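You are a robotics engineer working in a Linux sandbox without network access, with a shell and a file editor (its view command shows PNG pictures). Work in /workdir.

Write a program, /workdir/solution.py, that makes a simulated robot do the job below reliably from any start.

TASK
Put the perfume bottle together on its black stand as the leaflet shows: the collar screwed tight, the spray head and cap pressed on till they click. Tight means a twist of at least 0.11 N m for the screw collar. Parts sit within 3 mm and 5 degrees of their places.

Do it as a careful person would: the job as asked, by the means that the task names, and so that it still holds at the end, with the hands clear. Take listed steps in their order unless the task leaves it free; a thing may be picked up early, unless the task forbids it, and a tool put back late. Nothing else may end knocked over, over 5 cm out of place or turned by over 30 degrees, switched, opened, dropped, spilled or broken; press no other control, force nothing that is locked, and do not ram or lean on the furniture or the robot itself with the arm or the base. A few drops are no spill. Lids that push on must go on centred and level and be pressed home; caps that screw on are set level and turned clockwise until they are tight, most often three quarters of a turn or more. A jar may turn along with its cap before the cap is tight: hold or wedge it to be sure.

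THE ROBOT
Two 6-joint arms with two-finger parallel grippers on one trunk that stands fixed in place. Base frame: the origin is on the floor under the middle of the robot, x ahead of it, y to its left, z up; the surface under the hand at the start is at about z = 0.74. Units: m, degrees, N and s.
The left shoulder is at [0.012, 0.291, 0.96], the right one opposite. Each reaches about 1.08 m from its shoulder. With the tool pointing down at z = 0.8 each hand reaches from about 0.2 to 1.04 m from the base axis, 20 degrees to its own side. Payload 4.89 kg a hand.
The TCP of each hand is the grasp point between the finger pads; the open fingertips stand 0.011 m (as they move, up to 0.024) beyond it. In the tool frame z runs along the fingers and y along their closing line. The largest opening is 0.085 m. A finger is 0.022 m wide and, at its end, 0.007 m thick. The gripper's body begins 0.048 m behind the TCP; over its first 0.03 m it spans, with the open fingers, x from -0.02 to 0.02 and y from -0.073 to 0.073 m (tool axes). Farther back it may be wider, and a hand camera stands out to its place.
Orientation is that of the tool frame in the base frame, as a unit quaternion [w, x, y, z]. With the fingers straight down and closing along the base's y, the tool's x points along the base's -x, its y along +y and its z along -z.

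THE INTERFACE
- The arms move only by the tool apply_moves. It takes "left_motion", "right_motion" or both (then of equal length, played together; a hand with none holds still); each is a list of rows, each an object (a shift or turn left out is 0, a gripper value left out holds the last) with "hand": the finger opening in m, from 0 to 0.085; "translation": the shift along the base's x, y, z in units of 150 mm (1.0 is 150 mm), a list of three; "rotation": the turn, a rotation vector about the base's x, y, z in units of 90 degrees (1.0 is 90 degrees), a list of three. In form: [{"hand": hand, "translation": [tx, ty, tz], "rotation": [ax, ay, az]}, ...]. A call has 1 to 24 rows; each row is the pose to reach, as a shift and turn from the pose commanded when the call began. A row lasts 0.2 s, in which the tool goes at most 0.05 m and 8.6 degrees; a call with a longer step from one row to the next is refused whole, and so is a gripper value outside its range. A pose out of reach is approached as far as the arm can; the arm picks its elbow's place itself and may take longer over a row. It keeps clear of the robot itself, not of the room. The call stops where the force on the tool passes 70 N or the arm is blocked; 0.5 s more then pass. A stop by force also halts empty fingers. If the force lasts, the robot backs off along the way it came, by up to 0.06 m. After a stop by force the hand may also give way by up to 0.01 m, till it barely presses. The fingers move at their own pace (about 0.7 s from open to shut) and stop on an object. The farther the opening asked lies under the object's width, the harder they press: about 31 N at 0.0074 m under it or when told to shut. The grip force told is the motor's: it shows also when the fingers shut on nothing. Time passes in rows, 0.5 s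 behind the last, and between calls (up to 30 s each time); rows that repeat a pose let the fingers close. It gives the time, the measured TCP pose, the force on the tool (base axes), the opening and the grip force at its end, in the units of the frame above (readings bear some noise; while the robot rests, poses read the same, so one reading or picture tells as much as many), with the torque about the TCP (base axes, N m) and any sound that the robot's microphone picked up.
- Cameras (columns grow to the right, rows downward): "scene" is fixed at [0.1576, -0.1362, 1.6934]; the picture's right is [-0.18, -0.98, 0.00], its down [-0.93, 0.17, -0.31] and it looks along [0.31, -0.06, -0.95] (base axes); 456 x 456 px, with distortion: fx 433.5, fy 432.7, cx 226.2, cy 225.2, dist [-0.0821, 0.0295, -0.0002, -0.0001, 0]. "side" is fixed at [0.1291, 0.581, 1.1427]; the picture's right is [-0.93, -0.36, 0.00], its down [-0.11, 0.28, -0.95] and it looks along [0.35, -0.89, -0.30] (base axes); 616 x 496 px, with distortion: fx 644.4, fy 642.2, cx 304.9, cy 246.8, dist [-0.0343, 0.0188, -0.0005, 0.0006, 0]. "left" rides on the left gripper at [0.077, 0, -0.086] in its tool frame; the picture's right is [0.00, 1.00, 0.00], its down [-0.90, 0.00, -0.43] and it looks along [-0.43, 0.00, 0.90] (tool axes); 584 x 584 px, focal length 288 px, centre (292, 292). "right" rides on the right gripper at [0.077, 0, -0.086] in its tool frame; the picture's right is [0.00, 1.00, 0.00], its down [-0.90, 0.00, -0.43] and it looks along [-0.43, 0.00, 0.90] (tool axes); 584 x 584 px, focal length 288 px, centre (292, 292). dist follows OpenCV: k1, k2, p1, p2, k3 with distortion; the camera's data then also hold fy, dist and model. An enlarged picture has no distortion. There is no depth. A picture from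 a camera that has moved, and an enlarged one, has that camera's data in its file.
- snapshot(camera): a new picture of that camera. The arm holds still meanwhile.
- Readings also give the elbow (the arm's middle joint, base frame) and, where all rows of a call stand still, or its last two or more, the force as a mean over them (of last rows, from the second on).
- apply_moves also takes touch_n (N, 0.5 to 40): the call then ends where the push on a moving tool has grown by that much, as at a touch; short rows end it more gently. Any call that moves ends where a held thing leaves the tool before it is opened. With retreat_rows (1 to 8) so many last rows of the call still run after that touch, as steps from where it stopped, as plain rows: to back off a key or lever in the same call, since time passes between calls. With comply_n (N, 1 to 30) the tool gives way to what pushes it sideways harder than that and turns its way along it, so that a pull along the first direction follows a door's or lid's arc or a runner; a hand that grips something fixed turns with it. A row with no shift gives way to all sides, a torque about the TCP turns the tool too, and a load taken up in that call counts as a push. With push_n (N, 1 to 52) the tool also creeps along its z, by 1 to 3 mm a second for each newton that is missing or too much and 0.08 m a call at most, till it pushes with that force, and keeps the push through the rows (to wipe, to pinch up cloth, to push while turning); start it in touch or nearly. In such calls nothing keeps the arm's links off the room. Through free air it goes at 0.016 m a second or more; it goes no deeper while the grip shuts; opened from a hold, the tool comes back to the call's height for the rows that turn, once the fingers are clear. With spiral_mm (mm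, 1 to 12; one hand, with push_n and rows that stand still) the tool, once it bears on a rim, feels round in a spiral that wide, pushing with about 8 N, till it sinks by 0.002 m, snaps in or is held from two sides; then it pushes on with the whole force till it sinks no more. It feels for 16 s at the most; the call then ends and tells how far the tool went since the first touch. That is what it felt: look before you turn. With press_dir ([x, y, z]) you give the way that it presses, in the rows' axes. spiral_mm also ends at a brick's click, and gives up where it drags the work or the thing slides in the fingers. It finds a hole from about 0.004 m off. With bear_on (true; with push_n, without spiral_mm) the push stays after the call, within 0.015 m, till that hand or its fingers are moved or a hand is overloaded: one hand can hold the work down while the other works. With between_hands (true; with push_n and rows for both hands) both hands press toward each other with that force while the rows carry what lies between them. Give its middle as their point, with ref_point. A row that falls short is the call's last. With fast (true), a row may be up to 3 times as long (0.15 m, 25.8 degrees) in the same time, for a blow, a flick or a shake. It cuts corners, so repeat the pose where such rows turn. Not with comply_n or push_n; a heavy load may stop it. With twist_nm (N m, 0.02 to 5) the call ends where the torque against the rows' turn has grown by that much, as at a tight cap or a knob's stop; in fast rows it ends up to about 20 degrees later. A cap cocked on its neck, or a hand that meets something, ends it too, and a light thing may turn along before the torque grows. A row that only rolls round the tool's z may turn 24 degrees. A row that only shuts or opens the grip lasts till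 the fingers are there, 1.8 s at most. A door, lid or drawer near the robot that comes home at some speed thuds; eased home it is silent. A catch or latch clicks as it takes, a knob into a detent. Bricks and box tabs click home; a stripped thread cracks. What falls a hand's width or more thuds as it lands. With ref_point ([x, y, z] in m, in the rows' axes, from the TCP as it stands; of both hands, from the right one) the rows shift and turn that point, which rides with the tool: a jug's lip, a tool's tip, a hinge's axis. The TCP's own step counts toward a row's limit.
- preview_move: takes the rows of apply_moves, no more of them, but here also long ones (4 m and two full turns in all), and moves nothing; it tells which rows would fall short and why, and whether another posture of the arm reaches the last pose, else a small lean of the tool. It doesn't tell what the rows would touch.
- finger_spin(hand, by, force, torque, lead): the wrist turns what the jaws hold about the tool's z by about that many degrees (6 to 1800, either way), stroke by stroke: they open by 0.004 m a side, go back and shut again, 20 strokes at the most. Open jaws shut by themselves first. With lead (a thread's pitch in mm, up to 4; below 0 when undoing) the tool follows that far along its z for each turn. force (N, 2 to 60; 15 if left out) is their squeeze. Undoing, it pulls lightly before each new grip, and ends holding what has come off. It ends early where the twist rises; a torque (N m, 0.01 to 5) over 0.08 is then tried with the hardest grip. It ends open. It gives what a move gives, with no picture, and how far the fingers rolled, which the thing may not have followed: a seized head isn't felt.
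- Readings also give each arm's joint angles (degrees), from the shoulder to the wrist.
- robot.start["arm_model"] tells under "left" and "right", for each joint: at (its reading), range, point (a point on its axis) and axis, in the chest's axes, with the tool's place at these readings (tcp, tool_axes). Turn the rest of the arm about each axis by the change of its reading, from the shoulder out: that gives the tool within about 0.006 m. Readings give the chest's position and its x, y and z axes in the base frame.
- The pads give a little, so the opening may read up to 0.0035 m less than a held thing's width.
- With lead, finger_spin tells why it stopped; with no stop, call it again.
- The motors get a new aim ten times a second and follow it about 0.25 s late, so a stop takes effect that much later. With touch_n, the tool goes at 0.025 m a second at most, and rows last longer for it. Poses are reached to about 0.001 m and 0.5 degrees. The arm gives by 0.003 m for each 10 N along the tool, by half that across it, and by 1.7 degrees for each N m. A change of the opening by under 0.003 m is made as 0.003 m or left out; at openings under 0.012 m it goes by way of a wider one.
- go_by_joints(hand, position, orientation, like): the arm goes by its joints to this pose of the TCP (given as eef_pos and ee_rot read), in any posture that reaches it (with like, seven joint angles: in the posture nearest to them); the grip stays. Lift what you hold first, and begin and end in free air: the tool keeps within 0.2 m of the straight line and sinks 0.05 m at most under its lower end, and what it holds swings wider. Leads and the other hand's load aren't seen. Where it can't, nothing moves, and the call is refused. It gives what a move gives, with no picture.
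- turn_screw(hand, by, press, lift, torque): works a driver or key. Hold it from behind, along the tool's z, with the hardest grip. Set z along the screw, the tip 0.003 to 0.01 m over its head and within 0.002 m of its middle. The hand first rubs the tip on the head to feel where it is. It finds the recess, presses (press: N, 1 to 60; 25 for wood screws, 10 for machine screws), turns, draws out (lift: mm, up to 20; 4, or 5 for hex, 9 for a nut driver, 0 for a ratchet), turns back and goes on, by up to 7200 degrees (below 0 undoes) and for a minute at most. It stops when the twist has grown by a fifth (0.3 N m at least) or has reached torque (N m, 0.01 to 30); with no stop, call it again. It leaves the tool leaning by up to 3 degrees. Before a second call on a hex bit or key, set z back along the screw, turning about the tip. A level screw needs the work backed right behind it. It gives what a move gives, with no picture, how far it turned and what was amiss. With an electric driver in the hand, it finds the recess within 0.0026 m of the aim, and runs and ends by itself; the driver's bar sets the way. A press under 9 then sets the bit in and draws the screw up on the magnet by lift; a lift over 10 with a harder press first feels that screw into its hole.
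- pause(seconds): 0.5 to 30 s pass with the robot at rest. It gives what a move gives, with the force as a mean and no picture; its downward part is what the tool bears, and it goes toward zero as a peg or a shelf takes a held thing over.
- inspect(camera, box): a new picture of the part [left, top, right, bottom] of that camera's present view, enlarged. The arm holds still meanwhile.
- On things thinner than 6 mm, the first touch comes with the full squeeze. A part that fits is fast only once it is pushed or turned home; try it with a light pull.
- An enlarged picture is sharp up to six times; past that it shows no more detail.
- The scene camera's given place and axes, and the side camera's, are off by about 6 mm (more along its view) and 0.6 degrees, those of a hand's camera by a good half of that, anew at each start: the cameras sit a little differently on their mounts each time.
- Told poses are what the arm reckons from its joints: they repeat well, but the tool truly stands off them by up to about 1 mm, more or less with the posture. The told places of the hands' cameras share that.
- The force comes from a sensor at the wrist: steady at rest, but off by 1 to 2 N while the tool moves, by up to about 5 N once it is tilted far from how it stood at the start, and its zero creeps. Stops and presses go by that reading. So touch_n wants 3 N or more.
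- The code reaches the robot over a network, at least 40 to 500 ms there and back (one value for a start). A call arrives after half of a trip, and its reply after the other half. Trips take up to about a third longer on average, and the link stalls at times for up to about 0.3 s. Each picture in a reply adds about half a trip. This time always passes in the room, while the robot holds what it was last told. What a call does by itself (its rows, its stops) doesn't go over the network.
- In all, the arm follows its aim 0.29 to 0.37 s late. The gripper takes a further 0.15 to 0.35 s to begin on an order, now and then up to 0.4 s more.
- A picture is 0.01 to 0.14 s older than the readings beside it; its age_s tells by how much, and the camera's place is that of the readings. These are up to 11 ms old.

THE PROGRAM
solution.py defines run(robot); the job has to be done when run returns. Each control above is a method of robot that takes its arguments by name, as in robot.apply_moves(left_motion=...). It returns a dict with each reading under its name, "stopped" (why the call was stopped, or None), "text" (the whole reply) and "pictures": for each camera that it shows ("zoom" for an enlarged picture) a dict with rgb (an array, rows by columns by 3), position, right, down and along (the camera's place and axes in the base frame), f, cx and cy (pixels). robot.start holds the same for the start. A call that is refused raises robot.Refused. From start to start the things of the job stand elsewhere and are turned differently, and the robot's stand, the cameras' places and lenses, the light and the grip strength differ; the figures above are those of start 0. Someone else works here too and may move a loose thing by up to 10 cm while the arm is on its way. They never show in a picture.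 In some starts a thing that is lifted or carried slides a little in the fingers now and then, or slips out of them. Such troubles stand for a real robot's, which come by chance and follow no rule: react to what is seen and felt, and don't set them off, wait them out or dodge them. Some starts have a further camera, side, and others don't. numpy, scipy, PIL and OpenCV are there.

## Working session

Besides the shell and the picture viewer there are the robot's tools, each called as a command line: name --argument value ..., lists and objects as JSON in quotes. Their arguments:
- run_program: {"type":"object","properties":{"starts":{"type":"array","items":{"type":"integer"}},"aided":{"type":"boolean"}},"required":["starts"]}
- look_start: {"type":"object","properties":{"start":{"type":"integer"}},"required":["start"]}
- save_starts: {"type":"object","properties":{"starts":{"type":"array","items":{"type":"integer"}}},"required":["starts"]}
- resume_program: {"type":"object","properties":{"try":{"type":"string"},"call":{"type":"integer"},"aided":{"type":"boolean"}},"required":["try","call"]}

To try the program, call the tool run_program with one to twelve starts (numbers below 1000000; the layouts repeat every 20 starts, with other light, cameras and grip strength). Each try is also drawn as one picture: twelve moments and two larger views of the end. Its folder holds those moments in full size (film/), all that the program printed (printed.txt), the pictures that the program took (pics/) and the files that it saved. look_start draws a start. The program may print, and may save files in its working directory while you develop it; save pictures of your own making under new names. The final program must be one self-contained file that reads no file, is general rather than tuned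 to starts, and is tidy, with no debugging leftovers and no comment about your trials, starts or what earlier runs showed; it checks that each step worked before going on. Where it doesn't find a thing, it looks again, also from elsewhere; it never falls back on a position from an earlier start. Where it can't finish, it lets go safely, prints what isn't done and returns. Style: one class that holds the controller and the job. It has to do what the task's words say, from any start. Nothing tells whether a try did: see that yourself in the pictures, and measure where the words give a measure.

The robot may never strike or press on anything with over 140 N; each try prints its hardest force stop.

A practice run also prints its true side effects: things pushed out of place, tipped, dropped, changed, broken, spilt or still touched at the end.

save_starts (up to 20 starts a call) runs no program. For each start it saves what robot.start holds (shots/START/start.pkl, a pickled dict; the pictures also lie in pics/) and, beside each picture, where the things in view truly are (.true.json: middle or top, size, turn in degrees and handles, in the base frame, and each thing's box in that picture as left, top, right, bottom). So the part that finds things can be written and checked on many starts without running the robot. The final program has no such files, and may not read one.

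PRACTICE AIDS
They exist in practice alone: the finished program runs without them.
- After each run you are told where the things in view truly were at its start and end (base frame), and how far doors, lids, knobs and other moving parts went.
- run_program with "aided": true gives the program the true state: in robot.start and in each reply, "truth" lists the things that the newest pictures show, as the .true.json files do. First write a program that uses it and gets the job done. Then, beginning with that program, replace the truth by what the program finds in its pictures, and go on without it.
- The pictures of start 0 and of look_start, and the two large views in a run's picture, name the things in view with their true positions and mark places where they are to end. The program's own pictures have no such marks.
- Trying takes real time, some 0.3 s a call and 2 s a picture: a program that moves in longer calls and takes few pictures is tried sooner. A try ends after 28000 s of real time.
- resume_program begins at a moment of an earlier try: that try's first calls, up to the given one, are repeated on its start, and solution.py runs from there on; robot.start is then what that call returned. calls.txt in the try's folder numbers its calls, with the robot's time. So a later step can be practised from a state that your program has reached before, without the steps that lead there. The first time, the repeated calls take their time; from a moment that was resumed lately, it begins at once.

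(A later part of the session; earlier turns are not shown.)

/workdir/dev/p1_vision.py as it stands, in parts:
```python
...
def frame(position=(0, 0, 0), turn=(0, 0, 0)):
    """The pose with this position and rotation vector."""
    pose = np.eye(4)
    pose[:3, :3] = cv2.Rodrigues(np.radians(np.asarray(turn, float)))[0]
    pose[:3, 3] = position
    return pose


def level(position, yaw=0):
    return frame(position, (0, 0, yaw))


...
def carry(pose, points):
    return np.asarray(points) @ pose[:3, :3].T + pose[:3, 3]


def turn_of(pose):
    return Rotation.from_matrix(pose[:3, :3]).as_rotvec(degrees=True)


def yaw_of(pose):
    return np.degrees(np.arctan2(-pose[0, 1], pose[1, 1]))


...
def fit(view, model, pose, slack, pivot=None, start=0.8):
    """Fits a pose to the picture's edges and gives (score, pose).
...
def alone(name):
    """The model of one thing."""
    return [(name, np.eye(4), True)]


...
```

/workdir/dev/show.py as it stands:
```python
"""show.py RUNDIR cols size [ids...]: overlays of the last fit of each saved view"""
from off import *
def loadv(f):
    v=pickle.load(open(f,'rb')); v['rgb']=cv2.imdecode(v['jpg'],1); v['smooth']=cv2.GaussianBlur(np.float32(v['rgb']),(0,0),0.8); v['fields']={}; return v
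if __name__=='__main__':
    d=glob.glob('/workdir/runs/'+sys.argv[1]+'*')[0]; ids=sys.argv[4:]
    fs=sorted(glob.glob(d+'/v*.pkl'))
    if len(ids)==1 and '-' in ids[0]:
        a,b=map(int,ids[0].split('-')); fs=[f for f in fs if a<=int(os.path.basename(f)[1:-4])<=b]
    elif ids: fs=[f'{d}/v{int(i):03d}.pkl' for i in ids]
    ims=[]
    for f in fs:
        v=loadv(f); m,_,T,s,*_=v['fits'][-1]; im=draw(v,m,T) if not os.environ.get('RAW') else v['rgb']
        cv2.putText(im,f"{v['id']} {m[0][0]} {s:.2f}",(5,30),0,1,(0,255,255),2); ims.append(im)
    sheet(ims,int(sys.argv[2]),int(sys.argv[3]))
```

```bash
cd /workdir/dev; sed 's/the force on the tool changed by as much as was asked.*/TOUCH/' ../runs/008_start0/printed.txt | grep -v TRUE | cut -c1-190 | head -215; python show.py 008 8 250
```

```text
   fit tray 1 0.68 [503.04  61.83  -0.  ] [  0.    -0.   -97.69]
   fit tray 1 0.7 [ 445.56 -346.05    0.  ] [  -0.     -0.   -104.25]
   fit stand 1 0.85 [ 489.54 -110.32    0.  ] [ -0.     0.   -21.31]
#1 apply l n6 t3.1 [439.3 230.1 250.1] [-0.1  0.   0. ] F [0.1, -0.1, -0.2] M [0.01, 0.01, 0.0] o 85.1 0.0  
      err [-0.24  0.42  0.1 ] [-0.11  0.    0.  ]
#2 apply r n11 t6.1 [ 530.3 -110.3  170.5] [0. 0. 0.] F [0.0, 0.1, 0.3] M [-0.02, -0.01, 0.01] o 85.1 0.0  
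      err [0.76 0.02 0.5 ] [0. 0. 0.]
#3 inspect right
   fit stand 1 0.6 [ 501.55 -112.7    -0.  ] [ -0.     0.   -22.25]
   fit stand 1 0.78 [ 502.3  -112.78   -2.87] [  0.2   -0.25 -21.34]
#4 apply r n3 t7.6 [ 500.8 -113.    64.7] [0. 0. 0.] F [-0.1, -0.5, 0.2] M [0.07, -0.02, 0.01] o 85.1 0.0  
      err [-0.75 -0.3  -0.3 ] [0. 0. 0.]
#5 inspect right
   fit stand 1 0.47 [ 499.18 -112.02   -0.  ] [  0.     0.   -21.37]
   fit stand 1 0.46 [ 499.28 -112.     -0.14] [  0.13  -0.15 -21.32]
#6 apply r n10 t10.6 [ 499.  -112.    64.5] [ 0.1  0.  70. ] F [0.0, -0.2, 0.0] M [0.03, -0.01, 0.01] o 85.1 0.0  
      err [-0.18  0.02 -0.5 ] [0.09 0.07 0.05]
#7 inspect right
   fit stand 1 0.52 [ 494.72 -118.07    0.  ] [  0.     0.   -21.33]
   fit stand 1 0.53 [ 494.56 -118.33    0.43] [ -0.1    0.06 -21.35]
#8 apply r n19 t15.2 [ 495.3 -117.8   65.1] [  0.   -0.1 -70.2] F [0.0, 0.2, 0.0] M [-0.03, 0.0, 0.01] o 85.1 0.0  
      err [0.58 0.27 0.1 ] [-0.07 -0.09 -0.21]
#9 inspect right
   fit stand 1 0.61 [ 504.9  -113.99   -0.  ] [  0.     0.   -21.15]
   fit stand 1 0.66 [ 505.14 -114.33   -0.63] [  0.12  -0.16 -21.42]
#10 apply r n10 t18.1 [ 537.  -113.8   65.3] [-0.1  0.1  0.1] F [0.0, -0.3, 0.1] M [0.02, -0.01, 0.01] o 85.1 0.0  
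      err [0.1  0.19 0.3 ] [-0.11  0.11  0.11]
#11 inspect right
   fit stand 1 0.5 [ 499.78 -113.42   -0.  ] [  0.     0.   -21.19]
   fit stand 1 0.53 [ 499.95 -113.26   -0.6 ] [  0.35   0.18 -21.19]
calib right [-3.53  3.76 -0.2   0.85 -0.81  1.22  2.87 -4.19 -1.59] [[-0.01 -0.57 -0.36 -0.95  0.76 -0.5  -0.81  0.42  0.41  1.03]
 [-0.42  0.12  0.31 -0.08 -0.55 -0.09  0.35 -0.13 -0.11  0.29]
 [-0.23  0.17 -1.04  0.08 -0.42  0.03  0.89  0.06  0.56 -0.17]
 [ 0.68  0.74  0.25  0.03 -0.26 -0.39  0.28  0.71 -0.26 -0.35]
 [-0.02 -0.46  0.56 -0.06 -0.41 -0.06  0.02 -0.18 -0.17  0.3 ]]
#12 apply r n4 t19.9 [ 500.6 -118.4   49.8] [ -0.1   0.  -22.7] F [-0.4, 0.2, -0.5] M [-0.03, -0.06, -0.01] o 40.5 0.2  
      err [-0.34 -0.03 -0.2 ] [-0.11  0.02  0.04]
#13 apply r n1 t20.8 [ 500.8 -118.4   49.9] [ -0.1   0.1 -22.7] F [0.1, -0.3, -0.3] M [0.05, 0.02, -0.01] o 40.5 0.0  
#14 apply r n19 t24.1 [ 500.5 -118.5   42.4] [ -0.1   0.  -22.7] F [0.0, -0.2, 0.4] M [0.04, -0.03, 0.01] o 40.5 0.2 {'touch_n': 3} stopped in row 13 (right hand): TOUCH
touch 0.04285714285711961 [0.0, -0.2, 0.4]
#15 apply r n1 t25.0 [ 501.6 -118.5   59.8] [ -0.1   0.  -22.7] F [-0.5, -0.4, 0.0] M [0.05, -0.06, 0.0] o 40.5 0.0  
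      err [ 0.66 -0.13 -0.2 ] [-0.11  0.02  0.04]
#16 apply r n14 t28.6 [ 450.3 -458.2  250.5] [ 0.5  0.  -0.2] F [-0.4, 0.2, 0.3] M [-0.03, -0.05, 0.01] o 40.5 0.1  
      err [-0.64  0.17  0.5 ] [ 0.46  0.   -0.23]
#17 apply l n12 t31.7 [ 540.5 -118.3  170.3] [0.  0.1 0. ] F [0.2, 0.0, -0.4] M [0.0, 0.04, -0.01] o 85.1 0.0  
      err [-0.44  0.07  0.3 ] [0.   0.11 0.  ]
#18 inspect left
   fit stand 1 0.57 [ 502.76 -117.54   -0.  ] [  0.    0.  -22.3]
   fit stand 1 0.78 [ 503.58 -117.54   -3.08] [  0.25  -0.01 -21.61]
#19 apply l n3 t33.3 [ 503.2 -117.8   65.1] [0. 0. 0.] F [0.0, 0.1, 0.0] M [-0.02, 0.01, 0.01] o 85.1 0.1  
      err [ 0.44 -0.26  0.1 ] [0. 0. 0.]
#20 inspect left
   fit stand 1 0.43 [ 500.91 -118.31   -0.  ] [  0.     0.   -21.66]
   fit stand 1 0.44 [ 501.18 -118.25   -0.32] [  0.01   0.13 -21.63]
#21 apply l n10 t36.2 [ 501.1 -118.3   65. ] [ 0.   0.1 70. ] F [0.2, -0.1, -0.5] M [0.01, 0.05, -0.01] o 85.1 0.0  
      err [0.19 0.01 0.  ] [-0.07  0.09  0.05]
#22 inspect left
   fit stand 1 0.43 [ 500.15 -117.75   -0.  ] [  0.     0.   -21.74]
   fit stand 1 0.46 [ 500.4  -117.25   -0.73] [  0.31   0.32 -21.49]
#23 apply l n19 t40.9 [ 500.4 -117.9   64.7] [ -0.1   0.1 -70.2] F [0.4, -0.1, 0.0] M [0.0, 0.06, 0.0] o 85.1 0.0  
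      err [ 0.25 -0.15 -0.3 ] [-0.03  0.16 -0.21]
#24 inspect left
   fit stand 1 0.52 [ 500.93 -117.28   -0.  ] [  0.     0.   -21.61]
   fit stand 1 0.58 [ 500.66 -117.11    0.18] [ -0.1    0.78 -21.82]
#25 apply l n10 t43.8 [ 532.8 -117.1   65. ] [ 0.1 -0.1  0.3] F [-0.1, 0.4, 0.1] M [-0.08, 0.0, -0.01] o 85.1 0.0  
      err [-0.13  0.18  0.  ] [ 0.11 -0.11  0.34]
#26 inspect left
   fit stand 1 0.48 [ 501.81 -118.31   -0.  ] [  0.     0.   -21.63]
   fit stand 1 0.51 [ 501.79 -118.14   -0.32] [  0.36   0.34 -21.54]
calib left [ 0.94  1.94 -1.06  0.74 -0.31  0.46 -0.91  0.42 -0.53] [[-0.24 -0.35 -0.29 -0.94  0.72 -0.51 -0.84  0.45  0.4   0.99]
 [ 0.62  0.09  0.27 -0.21 -0.56 -0.28  0.3   0.03 -0.    0.46]
 [-0.73  0.37 -0.12 -0.19 -0.17  0.1   0.38 -0.2  -0.1   0.29]
 [ 0.05  0.37  1.06 -0.63 -0.5   0.09  0.21  0.39 -0.77  0.15]
 [ 0.32 -0.51  0.57  0.1  -0.67 -0.21  0.21 -0.01 -0.11  0.12]]
#27 apply l n4 t45.5 [ 500.6 -117.5   50.3] [  0.1  -0.2 -22.1] F [0.4, -0.3, 0.1] M [0.03, 0.07, -0.01] o 40.9 0.1  
      err [-0.53  0.09  0.3 ] [ 0.07 -0.25  0.01]
#28 apply l n1 t46.5 [ 500.9 -117.4   49.7] [  0.1  -0.2 -22.1] F [0.4, 0.0, -0.1] M [-0.01, 0.07, -0.01] o 40.9 0.1  
#29 apply l n19 t49.8 [ 501.1 -117.3   42.3] [  0.   -0.2 -22.1] F [0.2, -0.5, 0.7] M [0.05, 0.04, 0.0] o 40.9 0.1 {'touch_n': 3} stopped in row 14 (left hand): TOUCH
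touch -4.618527782440651e-14 [0.2, -0.5, 0.7]
#30 apply l n1 t50.7 [ 500.7 -117.3   59.9] [  0.    0.3 -22.1] F [0.0, -0.2, -0.4] M [0.03, 0.01, -0.02] o 40.9 0.1  
      err [-0.43  0.29 -0.1 ] [0.07 0.34 0.01]
#31 apply l n10 t53.5 [532.7  61.7 220.2] [-0.1 -0.1 -0.3] F [0.5, 0.1, 0.0] M [-0.02, 0.06, -0.01] o 85.1 0.1  
      err [-0.34 -0.13  0.2 ] [-0.11 -0.11 -0.34]
#32 inspect left
   fit flask 1 0.63 [485.53 106.71   4.  ] [-0.    0.   -8.78]
#33 apply l n5 t55.6 [486.3 106.6 132.6] [-0.1  0.1 -8.8] F [0.4, 0.4, -0.3] M [-0.06, 0.05, 0.01] o 85.1 0.0  
      err [ 0.77 -0.11 -0.4 ] [-0.11  0.12 -0.05]
#34 inspect left
   fit flask 1 0.47 [485.13 106.43   4.  ] [ 0.   -0.   -8.39]
#35 apply l n1 t57.4 [485.4 106.3 123. ] [ 0.5  0.1 -8.3] F [0.0, 0.3, -0.1] M [-0.05, 0.02, 0.0] o 44.1 0.0  
      err [ 0.27 -0.13  0.  ] [0.47 0.08 0.13]
#36 apply l n2 t60.3 [484.7 106.4  69.6] [-0.1 -0.3 -8.3] F [0.0, 0.3, 0.4] M [-0.06, 0.01, 0.01] o 44.1 0.3 {'touch_n': 5} 
      err [-0.43 -0.03  0.46] [-0.14 -0.33  0.13]
#37 apply l n1 t61.6 [484.7 106.4  69.5] [-0.1 -0.3 -8.3] F [0.2, 0.1, 0.2] M [-0.03, 0.05, 0.01] o 37.2 0.1  
#38 apply l n1 t63.0 [484.7 106.4  69.6] [-0.1 -0.3 -8.3] F [0.1, 0.5, 0.4] M [-0.08, 0.04, 0.01] o 34.0 31.1  
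held [  0.02   0.19 -65.6 ] [ 0.09  0.35 -0.13]
#39 apply l n1 t63.9 [484.9 106.5  78.9] [-0.1  0.2 -8.3] F [0.6, -0.2, -0.8] M [0.04, 0.11, -0.02] o 34.0 30.8  
      err [-0.23  0.07 -0.24] [-0.1   0.24  0.13]
#40 apply l n12 t67.1 [ 530.  -129.8  100.7] [ -0.1  -0.5 -22.1] F [0.3, 0.3, -1.1] M [-0.05, 0.06, 0.01] o 34.0 30.6  
      err [-0.38 -0.3   0.1 ] [-0.07 -0.1   0.01]
#41 inspect left
   fit flask 1 0.44 [ 530.6  -130.02   34.78] [ -0.05  -0.05 -22.32]
held [  0.1    0.05 -65.92] [-0.02  0.41 -0.17] 0.4429879839053169
#42 inspect left
   fit stand 1 0.5 [ 502.31 -117.42   -0.  ] [  0.     0.   -22.04]
   fit stand 1 0.5 [ 502.32 -117.42   -0.  ] [  0.     0.   -22.04]
#43 apply l n2 t68.5 [ 502.  -117.5   95. ] [  0.   -0.5 -22.1] F [0.4, 0.3, -0.8] M [-0.05, 0.06, -0.01] o 34.0 30.7  
      err [ 0.24 -0.23  0.09] [ 0.05 -0.06 -0.27]
#44 apply l n2 t69.7 [ 502.3 -117.5   89. ] [  0.   -0.5 -21.7] F [0.2, 0.0, -1.4] M [0.0, 0.04, 0.0] o 34.0 30.8  
      err [ 0.54 -0.23  0.09] [ 0.05 -0.06  0.2 ]
#45 apply l n10 t72.5 [ 502.2 -117.4   73.7] [ -0.1  -0.5 -21.7] F [-0.3, 0.1, 0.7] M [-0.03, 0.05, 0.0] o 34.0 31.2 {'touch_n': 6} stopped in row 10 (left hand): TOUCH
seated flask [ 0.44 -0.13 -0.21]
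#46 apply l n1 t73.8 [ 502.1 -117.4   73.7] [ -0.1  -0.5 -21.7] F [0.4, 0.0, 0.2] M [0.0, 0.07, 0.0] o 44.5 0.0  
#47 apply l n4 t75.4 [ 501.3 -117.   133.6] [ -0.1  -0.5 -21.7] F [0.3, -0.1, -0.3] M [0.01, 0.05, -0.02] o 44.5 0.2  
      err [-0.8  0.4 -0.1] [ 0.  0. -0.]
#48 apply l n8 t77.7 [533.1  62.  220. ] [ 0.   0.1 -0.5] F [0.6, -0.3, -0.5] M [0.03, 0.09, -0.01] o 84.7 0.1  
      err [0.06 0.17 0.  ] [ 0.    0.11 -0.46]
#49 inspect left
   fit sleeve 1 0.7 [560.84  94.83   4.  ] [-0.    0.   -8.69]
#50 apply l n6 t80.0 [561.3  94.6 104.1] [ 0.1  0.1 -8.4] F [0.0, 0.0, 0.1] M [0.0, 0.02, 0.0] o 84.7 0.1  
      err [ 0.46 -0.23  0.1 ] [0.12 0.11 0.32]
#51 inspect left
   fit sleeve 1 0.45 [561.41  95.33   4.  ] [ 0.    0.   -8.89]
#52 apply l n6 t82.1 [532.7  61.3 220.1] [ 0.   0.  -0.2] F [0.6, -0.1, 0.1] M [0.03, 0.12, -0.01] o 84.7 0.0  
      err [-0.34 -0.53  0.1 ] [ 0.    0.   -0.23]
#53 inspect left
   fit sleeve 1 0.71 [560.86  94.72   4.  ] [-0.    0.   -8.64]
#54 apply l n6 t84.4 [561.  95. 104.] [-0.1  0.1 -8.6] F [0.3, 0.2, 0.2] M [-0.02, 0.06, -0.01] o 84.7 0.0  
      err [0.14 0.28 0.  ] [-0.11  0.12  0.04]
#55 inspect left
   fit sleeve 1 0.45 [562.67  94.97   4.  ] [ 0.   -0.   -8.06]
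#56 apply l n6 t86.5 [532.4  62.  220. ] [ 0.  -0.1  0.3] F [0.6, 0.3, 0.0] M [-0.03, 0.11, -0.02] o 84.7 0.0  
      err [-0.64  0.17  0.  ] [ 0.   -0.11  0.34]
#57 inspect left
   fit sleeve 1 0.71 [561.06  94.7    4.  ] [-0.    0.   -8.63]
#58 apply l n6 t88.8 [561.5  94.8 104. ] [-0.1 -0.1 -8.8] F [0.1, -0.1, -0.1] M [0.02, 0.02, 0.0] o 84.7 0.0  
      err [0.44 0.1  0.  ] [-0.12 -0.11 -0.2 ]
#59 inspect left
   fit sleeve 1 0.42 [561.88  95.28   4.  ] [-0.    0.   -8.87]
#60 apply l n6 t90.9 [532.8  61.7 220.2] [-0.1  0.   0.1] F [0.7, 0.4, -0.2] M [-0.06, 0.13, -0.01] o 84.7 0.0  
      err [-0.24 -0.13  0.2 ] [-0.11  0.    0.11]
#61 inspect left
   fit sleeve 1 0.72 [560.76  94.69   4.  ] [-0.    0.   -8.62]
#62 apply l n6 t93.2 [561.   94.6 103.7] [-0.1  0.  -8.7] F [0.2, -0.1, 0.4] M [0.02, 0.04, -0.01] o 84.7 0.0  
      err [ 0.24 -0.09 -0.3 ] [-0.11  0.01 -0.1 ]
#63 apply l n1 t94.8 [560.9  94.6  94.1] [ 0.2  0.  -8.7] F [0.5, 0.0, 0.0] M [0.0, 0.09, 0.0] o 52.8 0.2  
      err [ 0.14 -0.09  0.1 ] [ 0.23 -0.02 -0.1 ]
#64 apply l n1 t97.1 [561.   94.6  55.8] [ 0.2  0.1 -8.7] F [0.3, 0.4, 0.5] M [-0.06, 0.07, 0.01] o 52.8 0.1 {'touch_n': 5} 
      err [ 0.24 -0.09 -0.21] [ 0.24  0.1  -0.1 ]
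#65 apply l n1 t98.5 [561.   94.6  55.8] [-0.1  0.1 -8.7] F [0.0, 0.3, 0.2] M [-0.04, 0.0, 0.01] o 46.0 0.1  
#66 apply l n1 t100.5 [561.   94.7  55.9] [-0.1  0.1 -8.7] F [-0.1, 0.2, -0.1] M [-0.02, -0.02, 0.01] o 43.1 30.7  
held [ -0.14   0.07 -51.9 ] [ 0.12 -0.11  0.1 ]
#67 apply l n2 t101.6 [560.9  94.7  65.4] [-0.1  0.1 -8.7] F [-0.2, -0.3, -0.4] M [0.05, 0.0, -0.01] o 43.1 30.7  
      err [ 0.14  0.01 -0.61] [-0.11  0.12 -0.1 ]
#68 apply l n10 t104.4 [ 531.6 -129.1  164.3] [  0.2   0.  -21.8] F [0.4, 0.0, -0.7] M [0.02, 0.06, 0.0] o 43.1 30.5  
      err [-0.6   0.42  0.4 ] [ 0.18 -0.14  0.25]
#69 inspect left
   fit sleeve 1 0.43 [ 533.36 -129.36  111.84] [  0.3   -2.02 -22.08]
held [  1.77   0.21 -52.46] [ 0.44 -1.96 -0.28] 0.4298265799739325
#70 inspect left
   fit stand 2 0.51 [ 502.93 -117.16   -0.  ] [ -0.     0.   -22.53]
   fit flask 2 0.64 [ 502.98 -117.14    8.  ] [ -0.     0.   -22.71]
#71 apply l n2 t105.8 [ 503.5 -117.4  158.3] [ -0.2   1.8 -22.3] F [0.4, 0.4, 0.0] M [-0.05, 0.07, 0.01] o 43.1 30.7  
      err [ 0.42 -0.44 -0.19] [-0.21 -0.14  0.17]
#72 apply l n2 t107.0 [ 503.3 -116.7  152.8] [  0.2   2.  -22.8] F [0.2, 0.2, -0.4] M [-0.03, 0.05, 0.0] o 43.1 31.1  
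      err [0.22 0.26 0.31] [ 0.26 -0.12 -0.43]
#73 apply l n22 t112.1 [ 502.8 -117.   110. ] [  0.1   2.3 -22.3] F [0.8, 0.2, 0.0] M [-0.09, 0.15, 0.0] o 43.1 30.7 {'touch_n': 6} 
#74 apply l n21 t117.1 [ 502.7 -116.7   72.5] [ -0.2   1.8 -22.8] F [-0.2, -0.1, 1.3] M [0.06, 0.0, 0.02] o 43.1 30.7 {'touch_n': 6} stopped in row 21 (left hand): TOUCH
seated sleeve [-0.38  0.26  0.01]
#75 apply l n1 t118.5 [ 502.7 -116.6   72.5] [ -0.2   1.8 -22.8] F [0.4, -0.2, 0.2] M [0.03, 0.09, 0.0] o 52.8 0.0  
#76 apply l n4 t120.0 [ 502.6 -116.6  132.6] [ -0.2   1.8 -22.8] F [0.4, 0.6, -0.1] M [-0.09, 0.07, -0.03] o 52.8 0.1  
      err [-0.1  0.   0.1] [-0.  0.  0.]
#77 apply l n12 t123.2 [453.  222.9 249.6] [0.  0.2 0.2] F [0.0, -0.3, 0.2] M [0.04, 0.01, -0.01] o 52.8 0.1  
      err [ 0.07  0.06 -0.4 ] [0.   0.23 0.23]
#78 apply r n5 t125.7 [ 475.8 -346.3  219.7] [-0.1  0.1  0.2] F [0.2, -0.2, 0.1] M [0.01, 0.0, 0.0] o 85.1 0.0  
      err [ 0.24 -0.25 -0.3 ] [-0.11  0.11  0.23]
#79 inspect right
   fit plate 1 0.67 [ 508.12 -333.1    11.  ] [ -0.    -0.   -15.19]
#80 apply r n8 t128.4 [ 507.9 -332.7   62.4] [  0.2   0.  -15.3] F [0.2, -0.2, 0.3] M [0.02, 0.01, 0.03] o 85.1 0.0  
      err [-0.22  0.4   0.4 ] [ 0.23 -0.03 -0.1 ]
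#81 inspect right
   fit plate 1 0.41 [ 508.54 -331.63   11.  ] [ -0.     0.   -14.68]
#82 apply r n8 t130.9 [ 476.2 -346.3  219.5] [-0.1 -0.2 -0.3] F [0.5, 0.2, 0.1] M [-0.03, 0.06, 0.01] o 85.1 0.0  
      err [ 0.64 -0.25 -0.5 ] [-0.11 -0.23 -0.34]
#83 inspect right
   fit plate 1 0.64 [ 508.62 -332.92   11.  ] [ -0.     0.   -15.05]
#84 apply r n7 t133.4 [ 508.5 -332.5   62.6] [ -0.2   0.  -14.9] F [-0.3, 0.1, -0.1] M [-0.02, -0.05, 0.01] o 85.1 0.0  
      err [-0.12  0.42  0.6 ] [-0.23  0.03  0.12]
#85 inspect right
   fit plate 1 0.4 [ 508.25 -331.59   11.  ] [ -0.    -0.   -14.47]
#86 apply r n7 t135.7 [ 475.  -346.1  219.6] [0.1 0.  0.1] F [0.0, 0.1, 0.2] M [-0.02, -0.01, 0.01] o 85.1 0.1  
      err [-0.56 -0.05 -0.4 ] [0.11 0.   0.11]
#87 inspect right
   fit plate 1 0.65 [ 508.58 -332.88   11.  ] [  0.     0.   -14.93]
#88 apply r n8 t138.4 [ 508.5 -332.7   62.2] [  0.    0.2 -14.9] F [0.2, -0.5, 0.5] M [0.06, 0.01, 0.01] o 85.1 0.1  
      err [-0.08  0.18  0.2 ] [0.03 0.23 0.  ]
#89 inspect right
   fit plate 1 0.43 [ 508.62 -331.47   11.  ] [ -0.     0.   -14.61]
#90 apply r n7 t140.7 [ 475.8 -346.6  220. ] [ 0.2 -0.2 -0.1] F [-0.2, -0.2, -0.1] M [0.02, -0.03, 0.01] o 85.1 0.2  
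      err [ 0.24 -0.55 -0.  ] [ 0.23 -0.23 -0.11]
#91 inspect right
   fit plate 1 0.67 [ 508.25 -332.88   11.  ] [  0.    -0.   -15.18]
#92 apply r n8 t143.5 [ 508.2 -332.8   62.5] [ -0.1   0.2 -15.1] F [0.0, -0.1, 0.3] M [0.01, -0.01, 0.01] o 85.1 0.0  
      err [-0.05  0.08  0.5 ] [-0.08  0.24  0.12]
#93 apply r n1 t145.1 [ 508.4 -332.9   51.4] [ -0.1   0.1 -15.1] F [-0.2, -0.5, 0.4] M [0.05, -0.02, 0.01] o 59.3 0.0  
      err [ 0.15 -0.02 -0.6 ] [-0.1   0.13  0.12]
#94 apply r n1 t146.6 [ 508.3 -332.8   33.6] [ -0.1  -0.3 -15.1] F [-0.1, -0.4, 0.2] M [0.03, -0.03, 0.01] o 59.3 0.1 {'touch_n': 5} 
      err [ 0.05  0.08 -0.01] [-0.16 -0.33  0.12]
#95 apply r n1 t147.9 [ 508.2 -332.8   33.6] [ -0.1  -0.3 -15.1] F [0.0, -0.4, 0.2] M [0.04, -0.02, 0.01] o 52.4 0.0  
#96 apply r n1 t149.9 [ 508.2 -332.8   33.7] [ -0.1  -0.3 -15.1] F [-0.1, -0.3, 0.5] M [0.02, -0.03, 0.01] o 49.6 30.6  
held [ -0.07  -0.03 -22.7 ] [ 0.07  0.36 -0.12]
#97 apply r n1 t150.9 [ 508.3 -332.8   43.6] [ -0.1   0.1 -15.6] F [-0.6, -0.3, -0.1] M [0.04, -0.09, 0.01] o 49.6 30.5  
      err [ 0.05  0.08 -0.01] [-0.1   0.13 -0.44]
#98 apply r n9 t153.4 [ 532.  -129.6  134.5] [  0.1  -0.2 -22.1] F [-0.2, -0.1, -0.1] M [0.01, -0.04, 0.02] o 49.6 30.5  
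      err [-0.43 -0.21 -0.2 ] [0.2  0.08 0.38]
```

View /tmp/a.png

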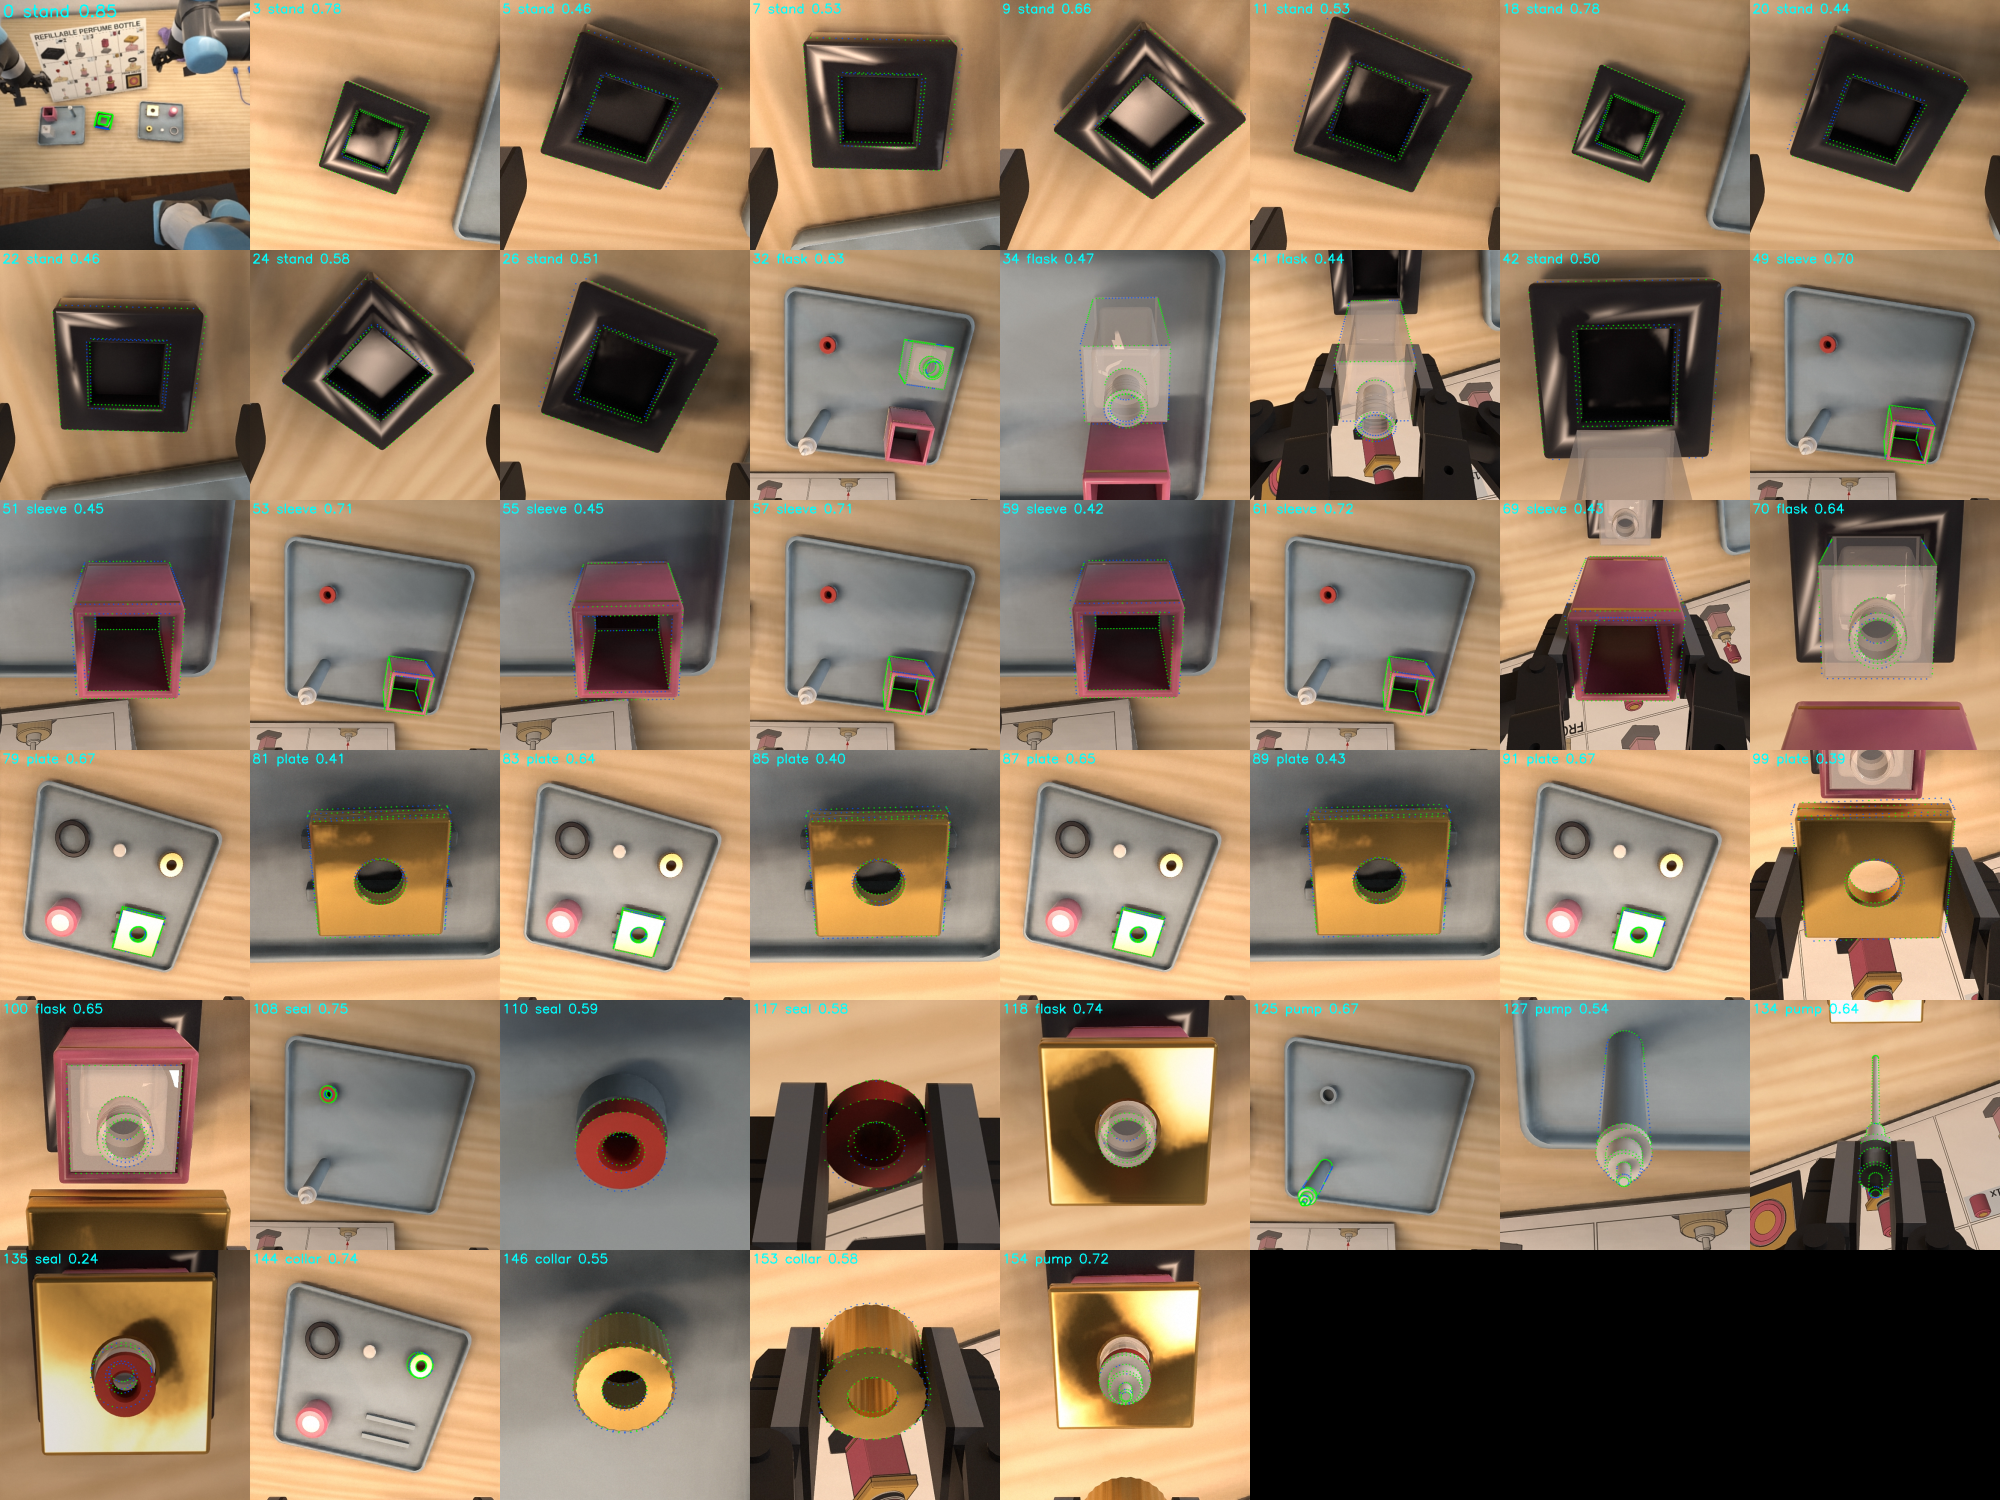

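```bash
cd /workdir/dev; cat > lg <<'E'
#!/bin/bash
# lg RUN from to [width]
f=$(ls -d /workdir/runs/$1*)/printed.txt
awk -v a=$2 -v b=$3 '/^#[0-9]/{n=substr($1,2)+0} n>=a&&n<=b' $f | sed 's/the force on the tool changed by as much as was asked; the commanded pose now lies on the row.s line, as far along as the tool got/TOUCH/; s/  */ /g' | cut -c1-${4:-200}
E
chmod +x lg; ./lg 008 99 104;  ./lg 008 110 123; ./lg 008 133 142
```

```text
#99 inspect right
 TRUE plate (532, -129, 111, 123, -112, 0)
 fit plate 1 0.39 [ 531.68 -129.95 111.64] [ 0.08 1.13 -21.71]
held [ -0.24 -0.51 -22.86] [-0.29 1.32 0.44] 0.3931693336637476
#100 inspect right
 TRUE plate (532, -129, 112, 123, -112, 0)
 fit stand 3 0.5 [ 502.86 -117.48 -0. ] [ -0. 0. -23.16]
 fit flask 3 0.65 [ 502.92 -117.54 8. ] [ -0. 0. -23.45]
#101 apply r n2 t154.9 [ 503.3 -116.6 129. ] [ 0.1 -1.3 -23.8] F [-0.2, -0.2, -0.2] M [0.02, -0.03, 0.02] o 49.6 30.4 
 TRUE plate (503, -116, 106, 118, -114, 1)
 err [0.48 0.47 0.14] [0.11 0.07 0.09]
#102 apply r n2 t156.1 [ 503.2 -117.6 123.5] [ 0.1 -1.3 -23.9] F [0.0, 0.0, -0.5] M [-0.01, -0.01, 0.01] o 49.6 30.8 
 TRUE plate (503, -117, 100, 112, -114, 1)
 err [ 0.38 -0.53 0.64] [ 0.12 0.07 -0.02]
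#103 apply r n15 t159.4 [ 502.1 -117.6 103.2] [ 0.1 -1.6 -23.8] F [-0.1, 0.2, 0.6] M [-0.01, 0.01, 0.01] o 49.6 30.3 {'touch_n': 6} stopped in row 14 (right hand): TOUCH
 TRUE plate (502, -117, 80, 92, -114, 1)
seated plate [-0.72 -0.53 4.34]
#104 apply r n1 t161.1 [ 503. -116.8 103.1] [ 0.1 -1.6 -23.8] F [-0.3, -0.2, 0.1] M [0.03, -0.05, 0.0] o 60.0 0.2 
 TRUE flask (501, -117, 8, 97, -112, 0)
 TRUE sleeve (502, -117, 20, 80, -112, 0)
 TRUE plate (502, -117, 76, 87, -113, 0)
#110 inspect left
 fit seal 1 0.59 [471.77 12.57 7. ] [ 0. 0. -7.69]
#111 apply l n1 t172.4 [471.6 13.2 47.8] [ 0. 0.1 -7.7] F [0.4, 0.0, 0.4] M [-0.01, 0.07, 0.0] o 25.6 0.1 
 err [-0.17 0.63 -0.2 ] [0.01 0.11 0.01]
#112 apply l n1 t173.6 [471.4 12. 37.7] [ 0.1 0.2 -7.7] F [0.5, 0.5, 0.4] M [-0.08, 0.1, 0.01] o 25.6 0.0 {'touch_n': 5} 
 err [-0.37 -0.57 -0.55] [0.13 0.22 0.01]
#113 apply l n1 t174.9 [471.4 12. 37.6] [ 0.1 0.2 -7.7] F [0.4, 0.4, 0.0] M [-0.07, 0.07, 0.01] o 18.8 0.1 
#114 apply l n1 t176.3 [471.5 13.1 37.8] [ 0.1 0.2 -7.7] F [0.7, 0.4, 0.5] M [-0.06, 0.11, 0.01] o 16.0 30.9 
held [ 0.47 -0.54 -30.8 ] [-0.1 -0.24 -0.01]
#115 apply l n2 t177.4 [472.1 11.9 48.6] [-0.6 -0.2 -7.7] F [0.2, 0.2, -0.1] M [-0.04, 0.05, -0.02] o 16.0 30.6 
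 TRUE seal (472, 12, 18, 29, -98, 1)
 err [ 0.33 -0.67 0.35] [-0.59 -0.19 0.01]
#116 apply l n8 t179.8 [ 531.8 -130.2 143.1] [ 0.1 0.3 -23.3] F [0.9, 0.2, 0.2] M [-0.04, 0.16, 0.0] o 16.0 30.9 
 TRUE seal (531, -130, 112, 123, -114, 0)
 err [-0.18 -0.27 0.3 ] [ 0.09 0.09 -0.15]
#117 inspect left
 fit seal 1 0.58 [ 532.05 -130.29 112.18] [ 0.15 0.22 -23.32]
held [ 0.46 -0.01 -30.92] [ 0.06 -0.11 -0. ] 0.5830961919482361
#118 inspect left
 fit stand 4 0.53 [ 503.45 -117.19 -0. ] [ -0. 0. -23.55]
 fit flask 4 0.74 [ 503.21 -117.37 8. ] [ -0. 0. -23.55]
#119 apply l n2 t181.3 [ 503.1 -116.9 136.3] [ 0. -0.2 -23.7] F [0.5, -0.3, 0.3] M [0.04, 0.09, 0.0] o 16.0 30.2 
 TRUE seal (502, -117, 106, 117, -114, 0)
 err [ 0.24 0.28 -0.62] [-0.04 -0.36 -0.11]
#120 apply l n2 t182.4 [ 503. -116.7 131.6] [ 0.1 0.3 -23.7] F [0.9, 0.2, 0.4] M [-0.05, 0.14, 0.0] o 16.0 30.7 
 TRUE seal (502, -117, 101, 112, -114, 0)
 err [0.14 0.48 0.68] [ 0.19 0.18 -0.11]
#121 apply l n7 t184.2 [ 503.3 -117.4 126.3] [ 0.1 0.3 -23.7] F [0.3, -0.1, 0.3] M [-0.04, 0.08, 0.01] o 16.0 30.8 {'touch_n': 6} stopped in row 6 (left hand): TOUCH
 TRUE flask (502, -117, 8, 97, -112, 0)
 TRUE plate (502, -117, 76, 88, -113, 0)
 TRUE seal (502, -117, 95, 106, -114, 0)
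seated seal [ 0.44 -0.22 4.38]
#122 apply l n1 t185.5 [ 503.3 -117.4 126.3] [ 0.1 0.3 -23.7] F [0.7, 0.2, 0.8] M [-0.03, 0.11, 0.01] o 25.6 0.0 
 TRUE flask (501, -117, 8, 97, -112, 0)
 TRUE plate (502, -117, 76, 87, -113, 0)
#123 apply l n4 t187.1 [ 502.8 -117.2 186.7] [ 0. 0.2 -23.7] F [0.3, 0.7, 0.5] M [-0.11, 0.06, -0.03] o 25.6 0.1 
 err [-0.5 0.2 0.4] [-0.14 -0.09 0. ]
#133 apply l n5 t201.9 [ 532.7 -130. 228.3] [ -0.3 0.1 -23.8] F [0.3, 0.1, 0.3] M [-0.02, 0.06, 0.01] o 10.1 31.1 
 TRUE pump (532, -130, 117, 219, -114, 0)
 err [-0.25 0.04 -0.29] [-0.17 0.5 -0.22]
#134 inspect left
 TRUE pump (531, -130, 117, 219, -114, 0)
 fit pump 1 0.64 [ 531.97 -130.11 116.38] [ -0.1 0.55 -23.77]
held [ -0.55 0.31 -111.92] [ 0.15 0.47 -0. ] 0.6405193101921134
#135 inspect left
 TRUE pump (532, -130, 117, 219, -114, 0)
 fit stand 5 0.38 [ 501.4 -117.24 -0. ] [ -0. 0. -23.56]
 fit seal 5 0.24 [ 501.32 -117.29 91. ] [ -0. 0. -23.56]
#136 apply l n2 t203.4 [ 501.2 -117.5 223. ] [ -0.2 -0.5 -23.5] F [0.4, 0.1, 0.5] M [-0.03, 0.06, 0.01] o 10.1 30.9 
 TRUE pump (500, -117, 111, 213, -114, 0)
 err [ 0.23 -0.34 0.08] [ 0.01 -0.03 0.02]
#137 apply l n2 t204.6 [ 501.5 -116.9 216.8] [ -0.2 -0.5 -23.5] F [0.5, 0.0, 0.4] M [-0.02, 0.08, 0.0] o 10.1 31.2 
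 TRUE pump (501, -117, 105, 207, -114, 0)
 err [ 0.53 0.26 -0.12] [ 0.01 -0.03 0.02]
#138 apply l n22 t209.7 [ 501.3 -116.9 173.6] [ -0.2 -0.5 -23.5] F [1.5, 0.4, 0.2] M [-0.05, 0.23, 0.0] o 10.1 30.7 {'touch_n': 6} 
 TRUE pump (501, -117, 62, 164, -114, 0)
#139 apply l n22 t215.0 [ 501.1 -117.1 133. ] [ -0.2 -0.5 -23.5] F [1.1, 0.3, 1.4] M [-0.06, 0.11, -0.01] o 10.1 30.4 {'touch_n': 6} stopped in row 22 (left hand): TOUCH
 TRUE plate (501, -117, 76, 88, -113, 0)
 TRUE seal (501, -117, 94, 105, -114, 0)
 TRUE pump (500, -117, 21, 123, -114, 0)
seated pump [0.13 0.06 3.08]
#140 apply l n1 t216.2 [ 501. -117.1 133. ] [ -0.2 -0.5 -23.5] F [0.8, 0.4, 0.5] M [-0.08, 0.16, 0.0] o 19.6 0.0 
 TRUE plate (501, -117, 76, 87, -113, 0)
 TRUE pump (501, -117, 21, 123, -114, 0)
#141 apply l n4 t217.7 [ 500.4 -116.8 192.9] [ -0.2 -0.5 -23.5] F [0.4, 0.1, 0.3] M [-0.03, 0.07, -0.02] o 19.6 0.1 
 err [-0.6 0.3 -0.1] [ 0. -0. -0.]
#142 apply l n11 t220.7 [451.1 222.6 249.5] [ 0. -0.3 -0.1] F [1.1, -0.1, -0.1] M [0.0, 0.16, -0.01] o 19.6 0.0 
 err [-0.3 -0.16 -0.5 ] [ 0. -0.34 -0.11]
```

```bash
cd /workdir/dev; cat > t5.py <<'E'
from show import *
np.set_printoptions(suppress=True,linewidth=200)
for ids in ((3,5,7,9,11),(18,20,22,24,26)):
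    S=[]
    for i in ids:
        v=loadv(f'../runs/008_start0/v{i:03d}.pkl'); g=v['fits'][0][2]
        eye=v['camera'][:3,3]; ray=carry(g,(0,0,19))-eye; ray/=norm(ray)
        r=[fit(v,alone('stand'),frame(ray*d)@g,(9,9,9,1,1,3),start=1.5) for d in (-6,-3,0,3,6)]
        print(i,[(round(s,2),round(T[2,3],2)) for s,T in r], [(round(s,2),round(T[2,3],2)) for s,T in [fit(v,alone('stand'),g,(9,9,9,1,1,3),start=3)]])
        s,T=max(r,key=lambda x:x[0]); print('   ',np.round(T[:3,3],2),np.round(turn_of(T),2))
        S.append((v['told'],inv(v['camera'])@T))
    stand=level(np.r_[T[:2,3],0],yaw_of(T))
    corners = np.array(list(itertools.product((-25, 25), (-25, 25), [19])))
    def misfit(x):
            mount, place = frame(x[:3], x[3:6]), stand @ level((x[6], x[7], 0), x[8])
            errors = [x[:6] / (4, 4, 4, 0.5, 0.5, 0.5) * 0.15]
            for told, seen in S:
                a, b = carry(inv(told @ mount) @ place, corners), carry(seen, corners)
                error = (a[:, :2] / a[:, 2:] - b[:, :2] / b[:, 2:]) * b[:, 2:]
                errors += [error.mean(0), 2 * (error - error.mean(0)).ravel()]
            return np.concatenate(errors)
    b=least_squares(misfit,np.zeros(9)); print(np.round(b.x,2),np.round((stand@level((b.x[6],b.x[7],0)))[:3,3],2)); print(np.round(b.fun[6:].reshape(-1,10),2))
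E
python t5.py
```

```text
3 [(np.float64(0.69), np.float64(-1.26)), (np.float64(0.78), np.float64(-2.85)), (np.float64(0.78), np.float64(-2.87)), (np.float64(0.78), np.float64(-2.88)), (np.float64(0.78), np.float64(-2.89))] [(np.float64(0.78), np.float64(-2.87))]
    [ 502.28 -112.78   -2.85] [  0.2   -0.25 -21.34]
5 [(np.float64(0.42), np.float64(3.23)), (np.float64(0.49), np.float64(0.34)), (np.float64(0.5), np.float64(-0.67)), (np.float64(0.7), np.float64(-3.35)), (np.float64(0.61), np.float64(-5.25))] [(np.float64(0.72), np.float64(-3.44))]
    [ 501.42 -112.99   -3.35] [  0.03  -0.66 -21.4 ]
7 [(np.float64(0.52), np.float64(1.75)), (np.float64(0.54), np.float64(0.54)), (np.float64(0.54), np.float64(0.44)), (np.float64(0.62), np.float64(-2.13)), (np.float64(0.7), np.float64(-3.81))] [(np.float64(0.72), np.float64(-3.7))]
    [ 496.54 -115.71   -3.81] [  0.48   0.05 -21.43]
9 [(np.float64(0.52), np.float64(1.61)), (np.float64(0.58), np.float64(1.18)), (np.float64(0.66), np.float64(-0.64)), (np.float64(0.8), np.float64(-2.98)), (np.float64(0.8), np.float64(-2.99))] [(np.float64(0.8), np.float64(-2.99))]
    [ 506.05 -116.23   -2.98] [ -0.    -0.47 -21.31]
11 [(np.float64(0.35), np.float64(2.97)), (np.float64(0.53), np.float64(-0.43)), (np.float64(0.57), np.float64(-1.88)), (np.float64(0.77), np.float64(-3.62)), (np.float64(0.77), np.float64(-3.62))] [(np.float64(0.77), np.float64(-3.6))]
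    [ 501.75 -112.84   -3.62] [ -0.05  -0.33 -21.34]
[-4.73  2.43 -3.17  0.44 -0.09  0.01  1.31 -4.86 -0.08] [ 501.2  -117.84    0.  ]
[[ 0.08 -0.1   0.13  0.15 -0.18  0.07  0.14 -0.09 -0.09 -0.13]
 [ 0.11  0.18 -0.05  0.11 -0.01  0.13  0.08 -0.13 -0.02 -0.11]
 [-0.08  0.15  0.11 -0.17  0.17  0.05 -0.2  -0.06 -0.08  0.18]
 [-0.03 -0.    0.13  0.12  0.11  0.05 -0.02 -0.01 -0.23 -0.16]
 [-0.08 -0.22  0.   -0.1   0.07  0.02 -0.06 -0.08 -0.02  0.15]]
18 [(np.float64(0.69), np.float64(-2.27)), (np.float64(0.78), np.float64(-3.09)), (np.float64(0.78), np.float64(-3.1)), (np.float64(0.78), np.float64(-3.1)), (np.float64(0.78), np.float64(-3.11))] [(np.float64(0.78), np.float64(-3.1))]
    [ 503.59 -117.53   -3.1 ] [  0.27  -0.04 -21.6 ]
20 [(np.float64(0.36), np.float64(2.33)), (np.float64(0.45), np.float64(-0.18)), (np.float64(0.56), np.float64(-2.2)), (np.float64(0.69), np.float64(-3.28)), (np.float64(0.69), np.float64(-3.28))] [(np.float64(0.7), np.float64(-3.26))]
    [ 503.72 -117.83   -3.28] [  0.14   0.2  -21.59]
22 [(np.float64(0.44), np.float64(1.67)), (np.float64(0.45), np.float64(0.52)), (np.float64(0.48), np.float64(-1.07)), (np.float64(0.69), np.float64(-3.57)), (np.float64(0.69), np.float64(-3.56))] [(np.float64(0.68), np.float64(-3.56))]
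    [ 501.8  -115.43   -3.57] [  0.53  -0.02 -21.56]
24 [(np.float64(0.5), np.float64(2.47)), (np.float64(0.52), np.float64(2.31)), (np.float64(0.61), np.float64(-0.64)), (np.float64(0.7), np.float64(-2.47)), (np.float64(0.8), np.float64(-3.12))] [(np.float64(0.67), np.float64(-2.76))]
    [ 501.71 -119.81   -3.12] [  0.13  -0.15 -21.65]
26 [(np.float64(0.4), np.float64(0.25)), (np.float64(0.52), np.float64(-0.36)), (np.float64(0.53), np.float64(-0.83)), (np.float64(0.7), np.float64(-3.09)), (np.float64(0.69), np.float64(-3.1))] [(np.float64(0.7), np.float64(-3.06))]
    [ 503.56 -117.74   -3.09] [ -0.07   0.01 -21.7 ]
[ 0.16 -0.63 -3.95  0.05 -0.06 -0.11 -2.27 -0.96  0.15] [ 501.1 -117.8    0. ]
[[ 0.01 -0.03  0.05  0.04 -0.04  0.03  0.02 -0.01 -0.03 -0.06]
 [ 0.05 -0.23  0.03 -0.17  0.06 -0.09 -0.11  0.08  0.02  0.19]
 [-0.16  0.21  0.22  0.2  -0.04 -0.07 -0.09  0.06 -0.09 -0.19]
 [ 0.13  0.18  0.09  0.07 -0.01  0.05  0.04 -0.03 -0.11 -0.1 ]
 [-0.04 -0.13 -0.08  0.06 -0.07 -0.04  0.09 -0.01  0.06 -0.01]]
```

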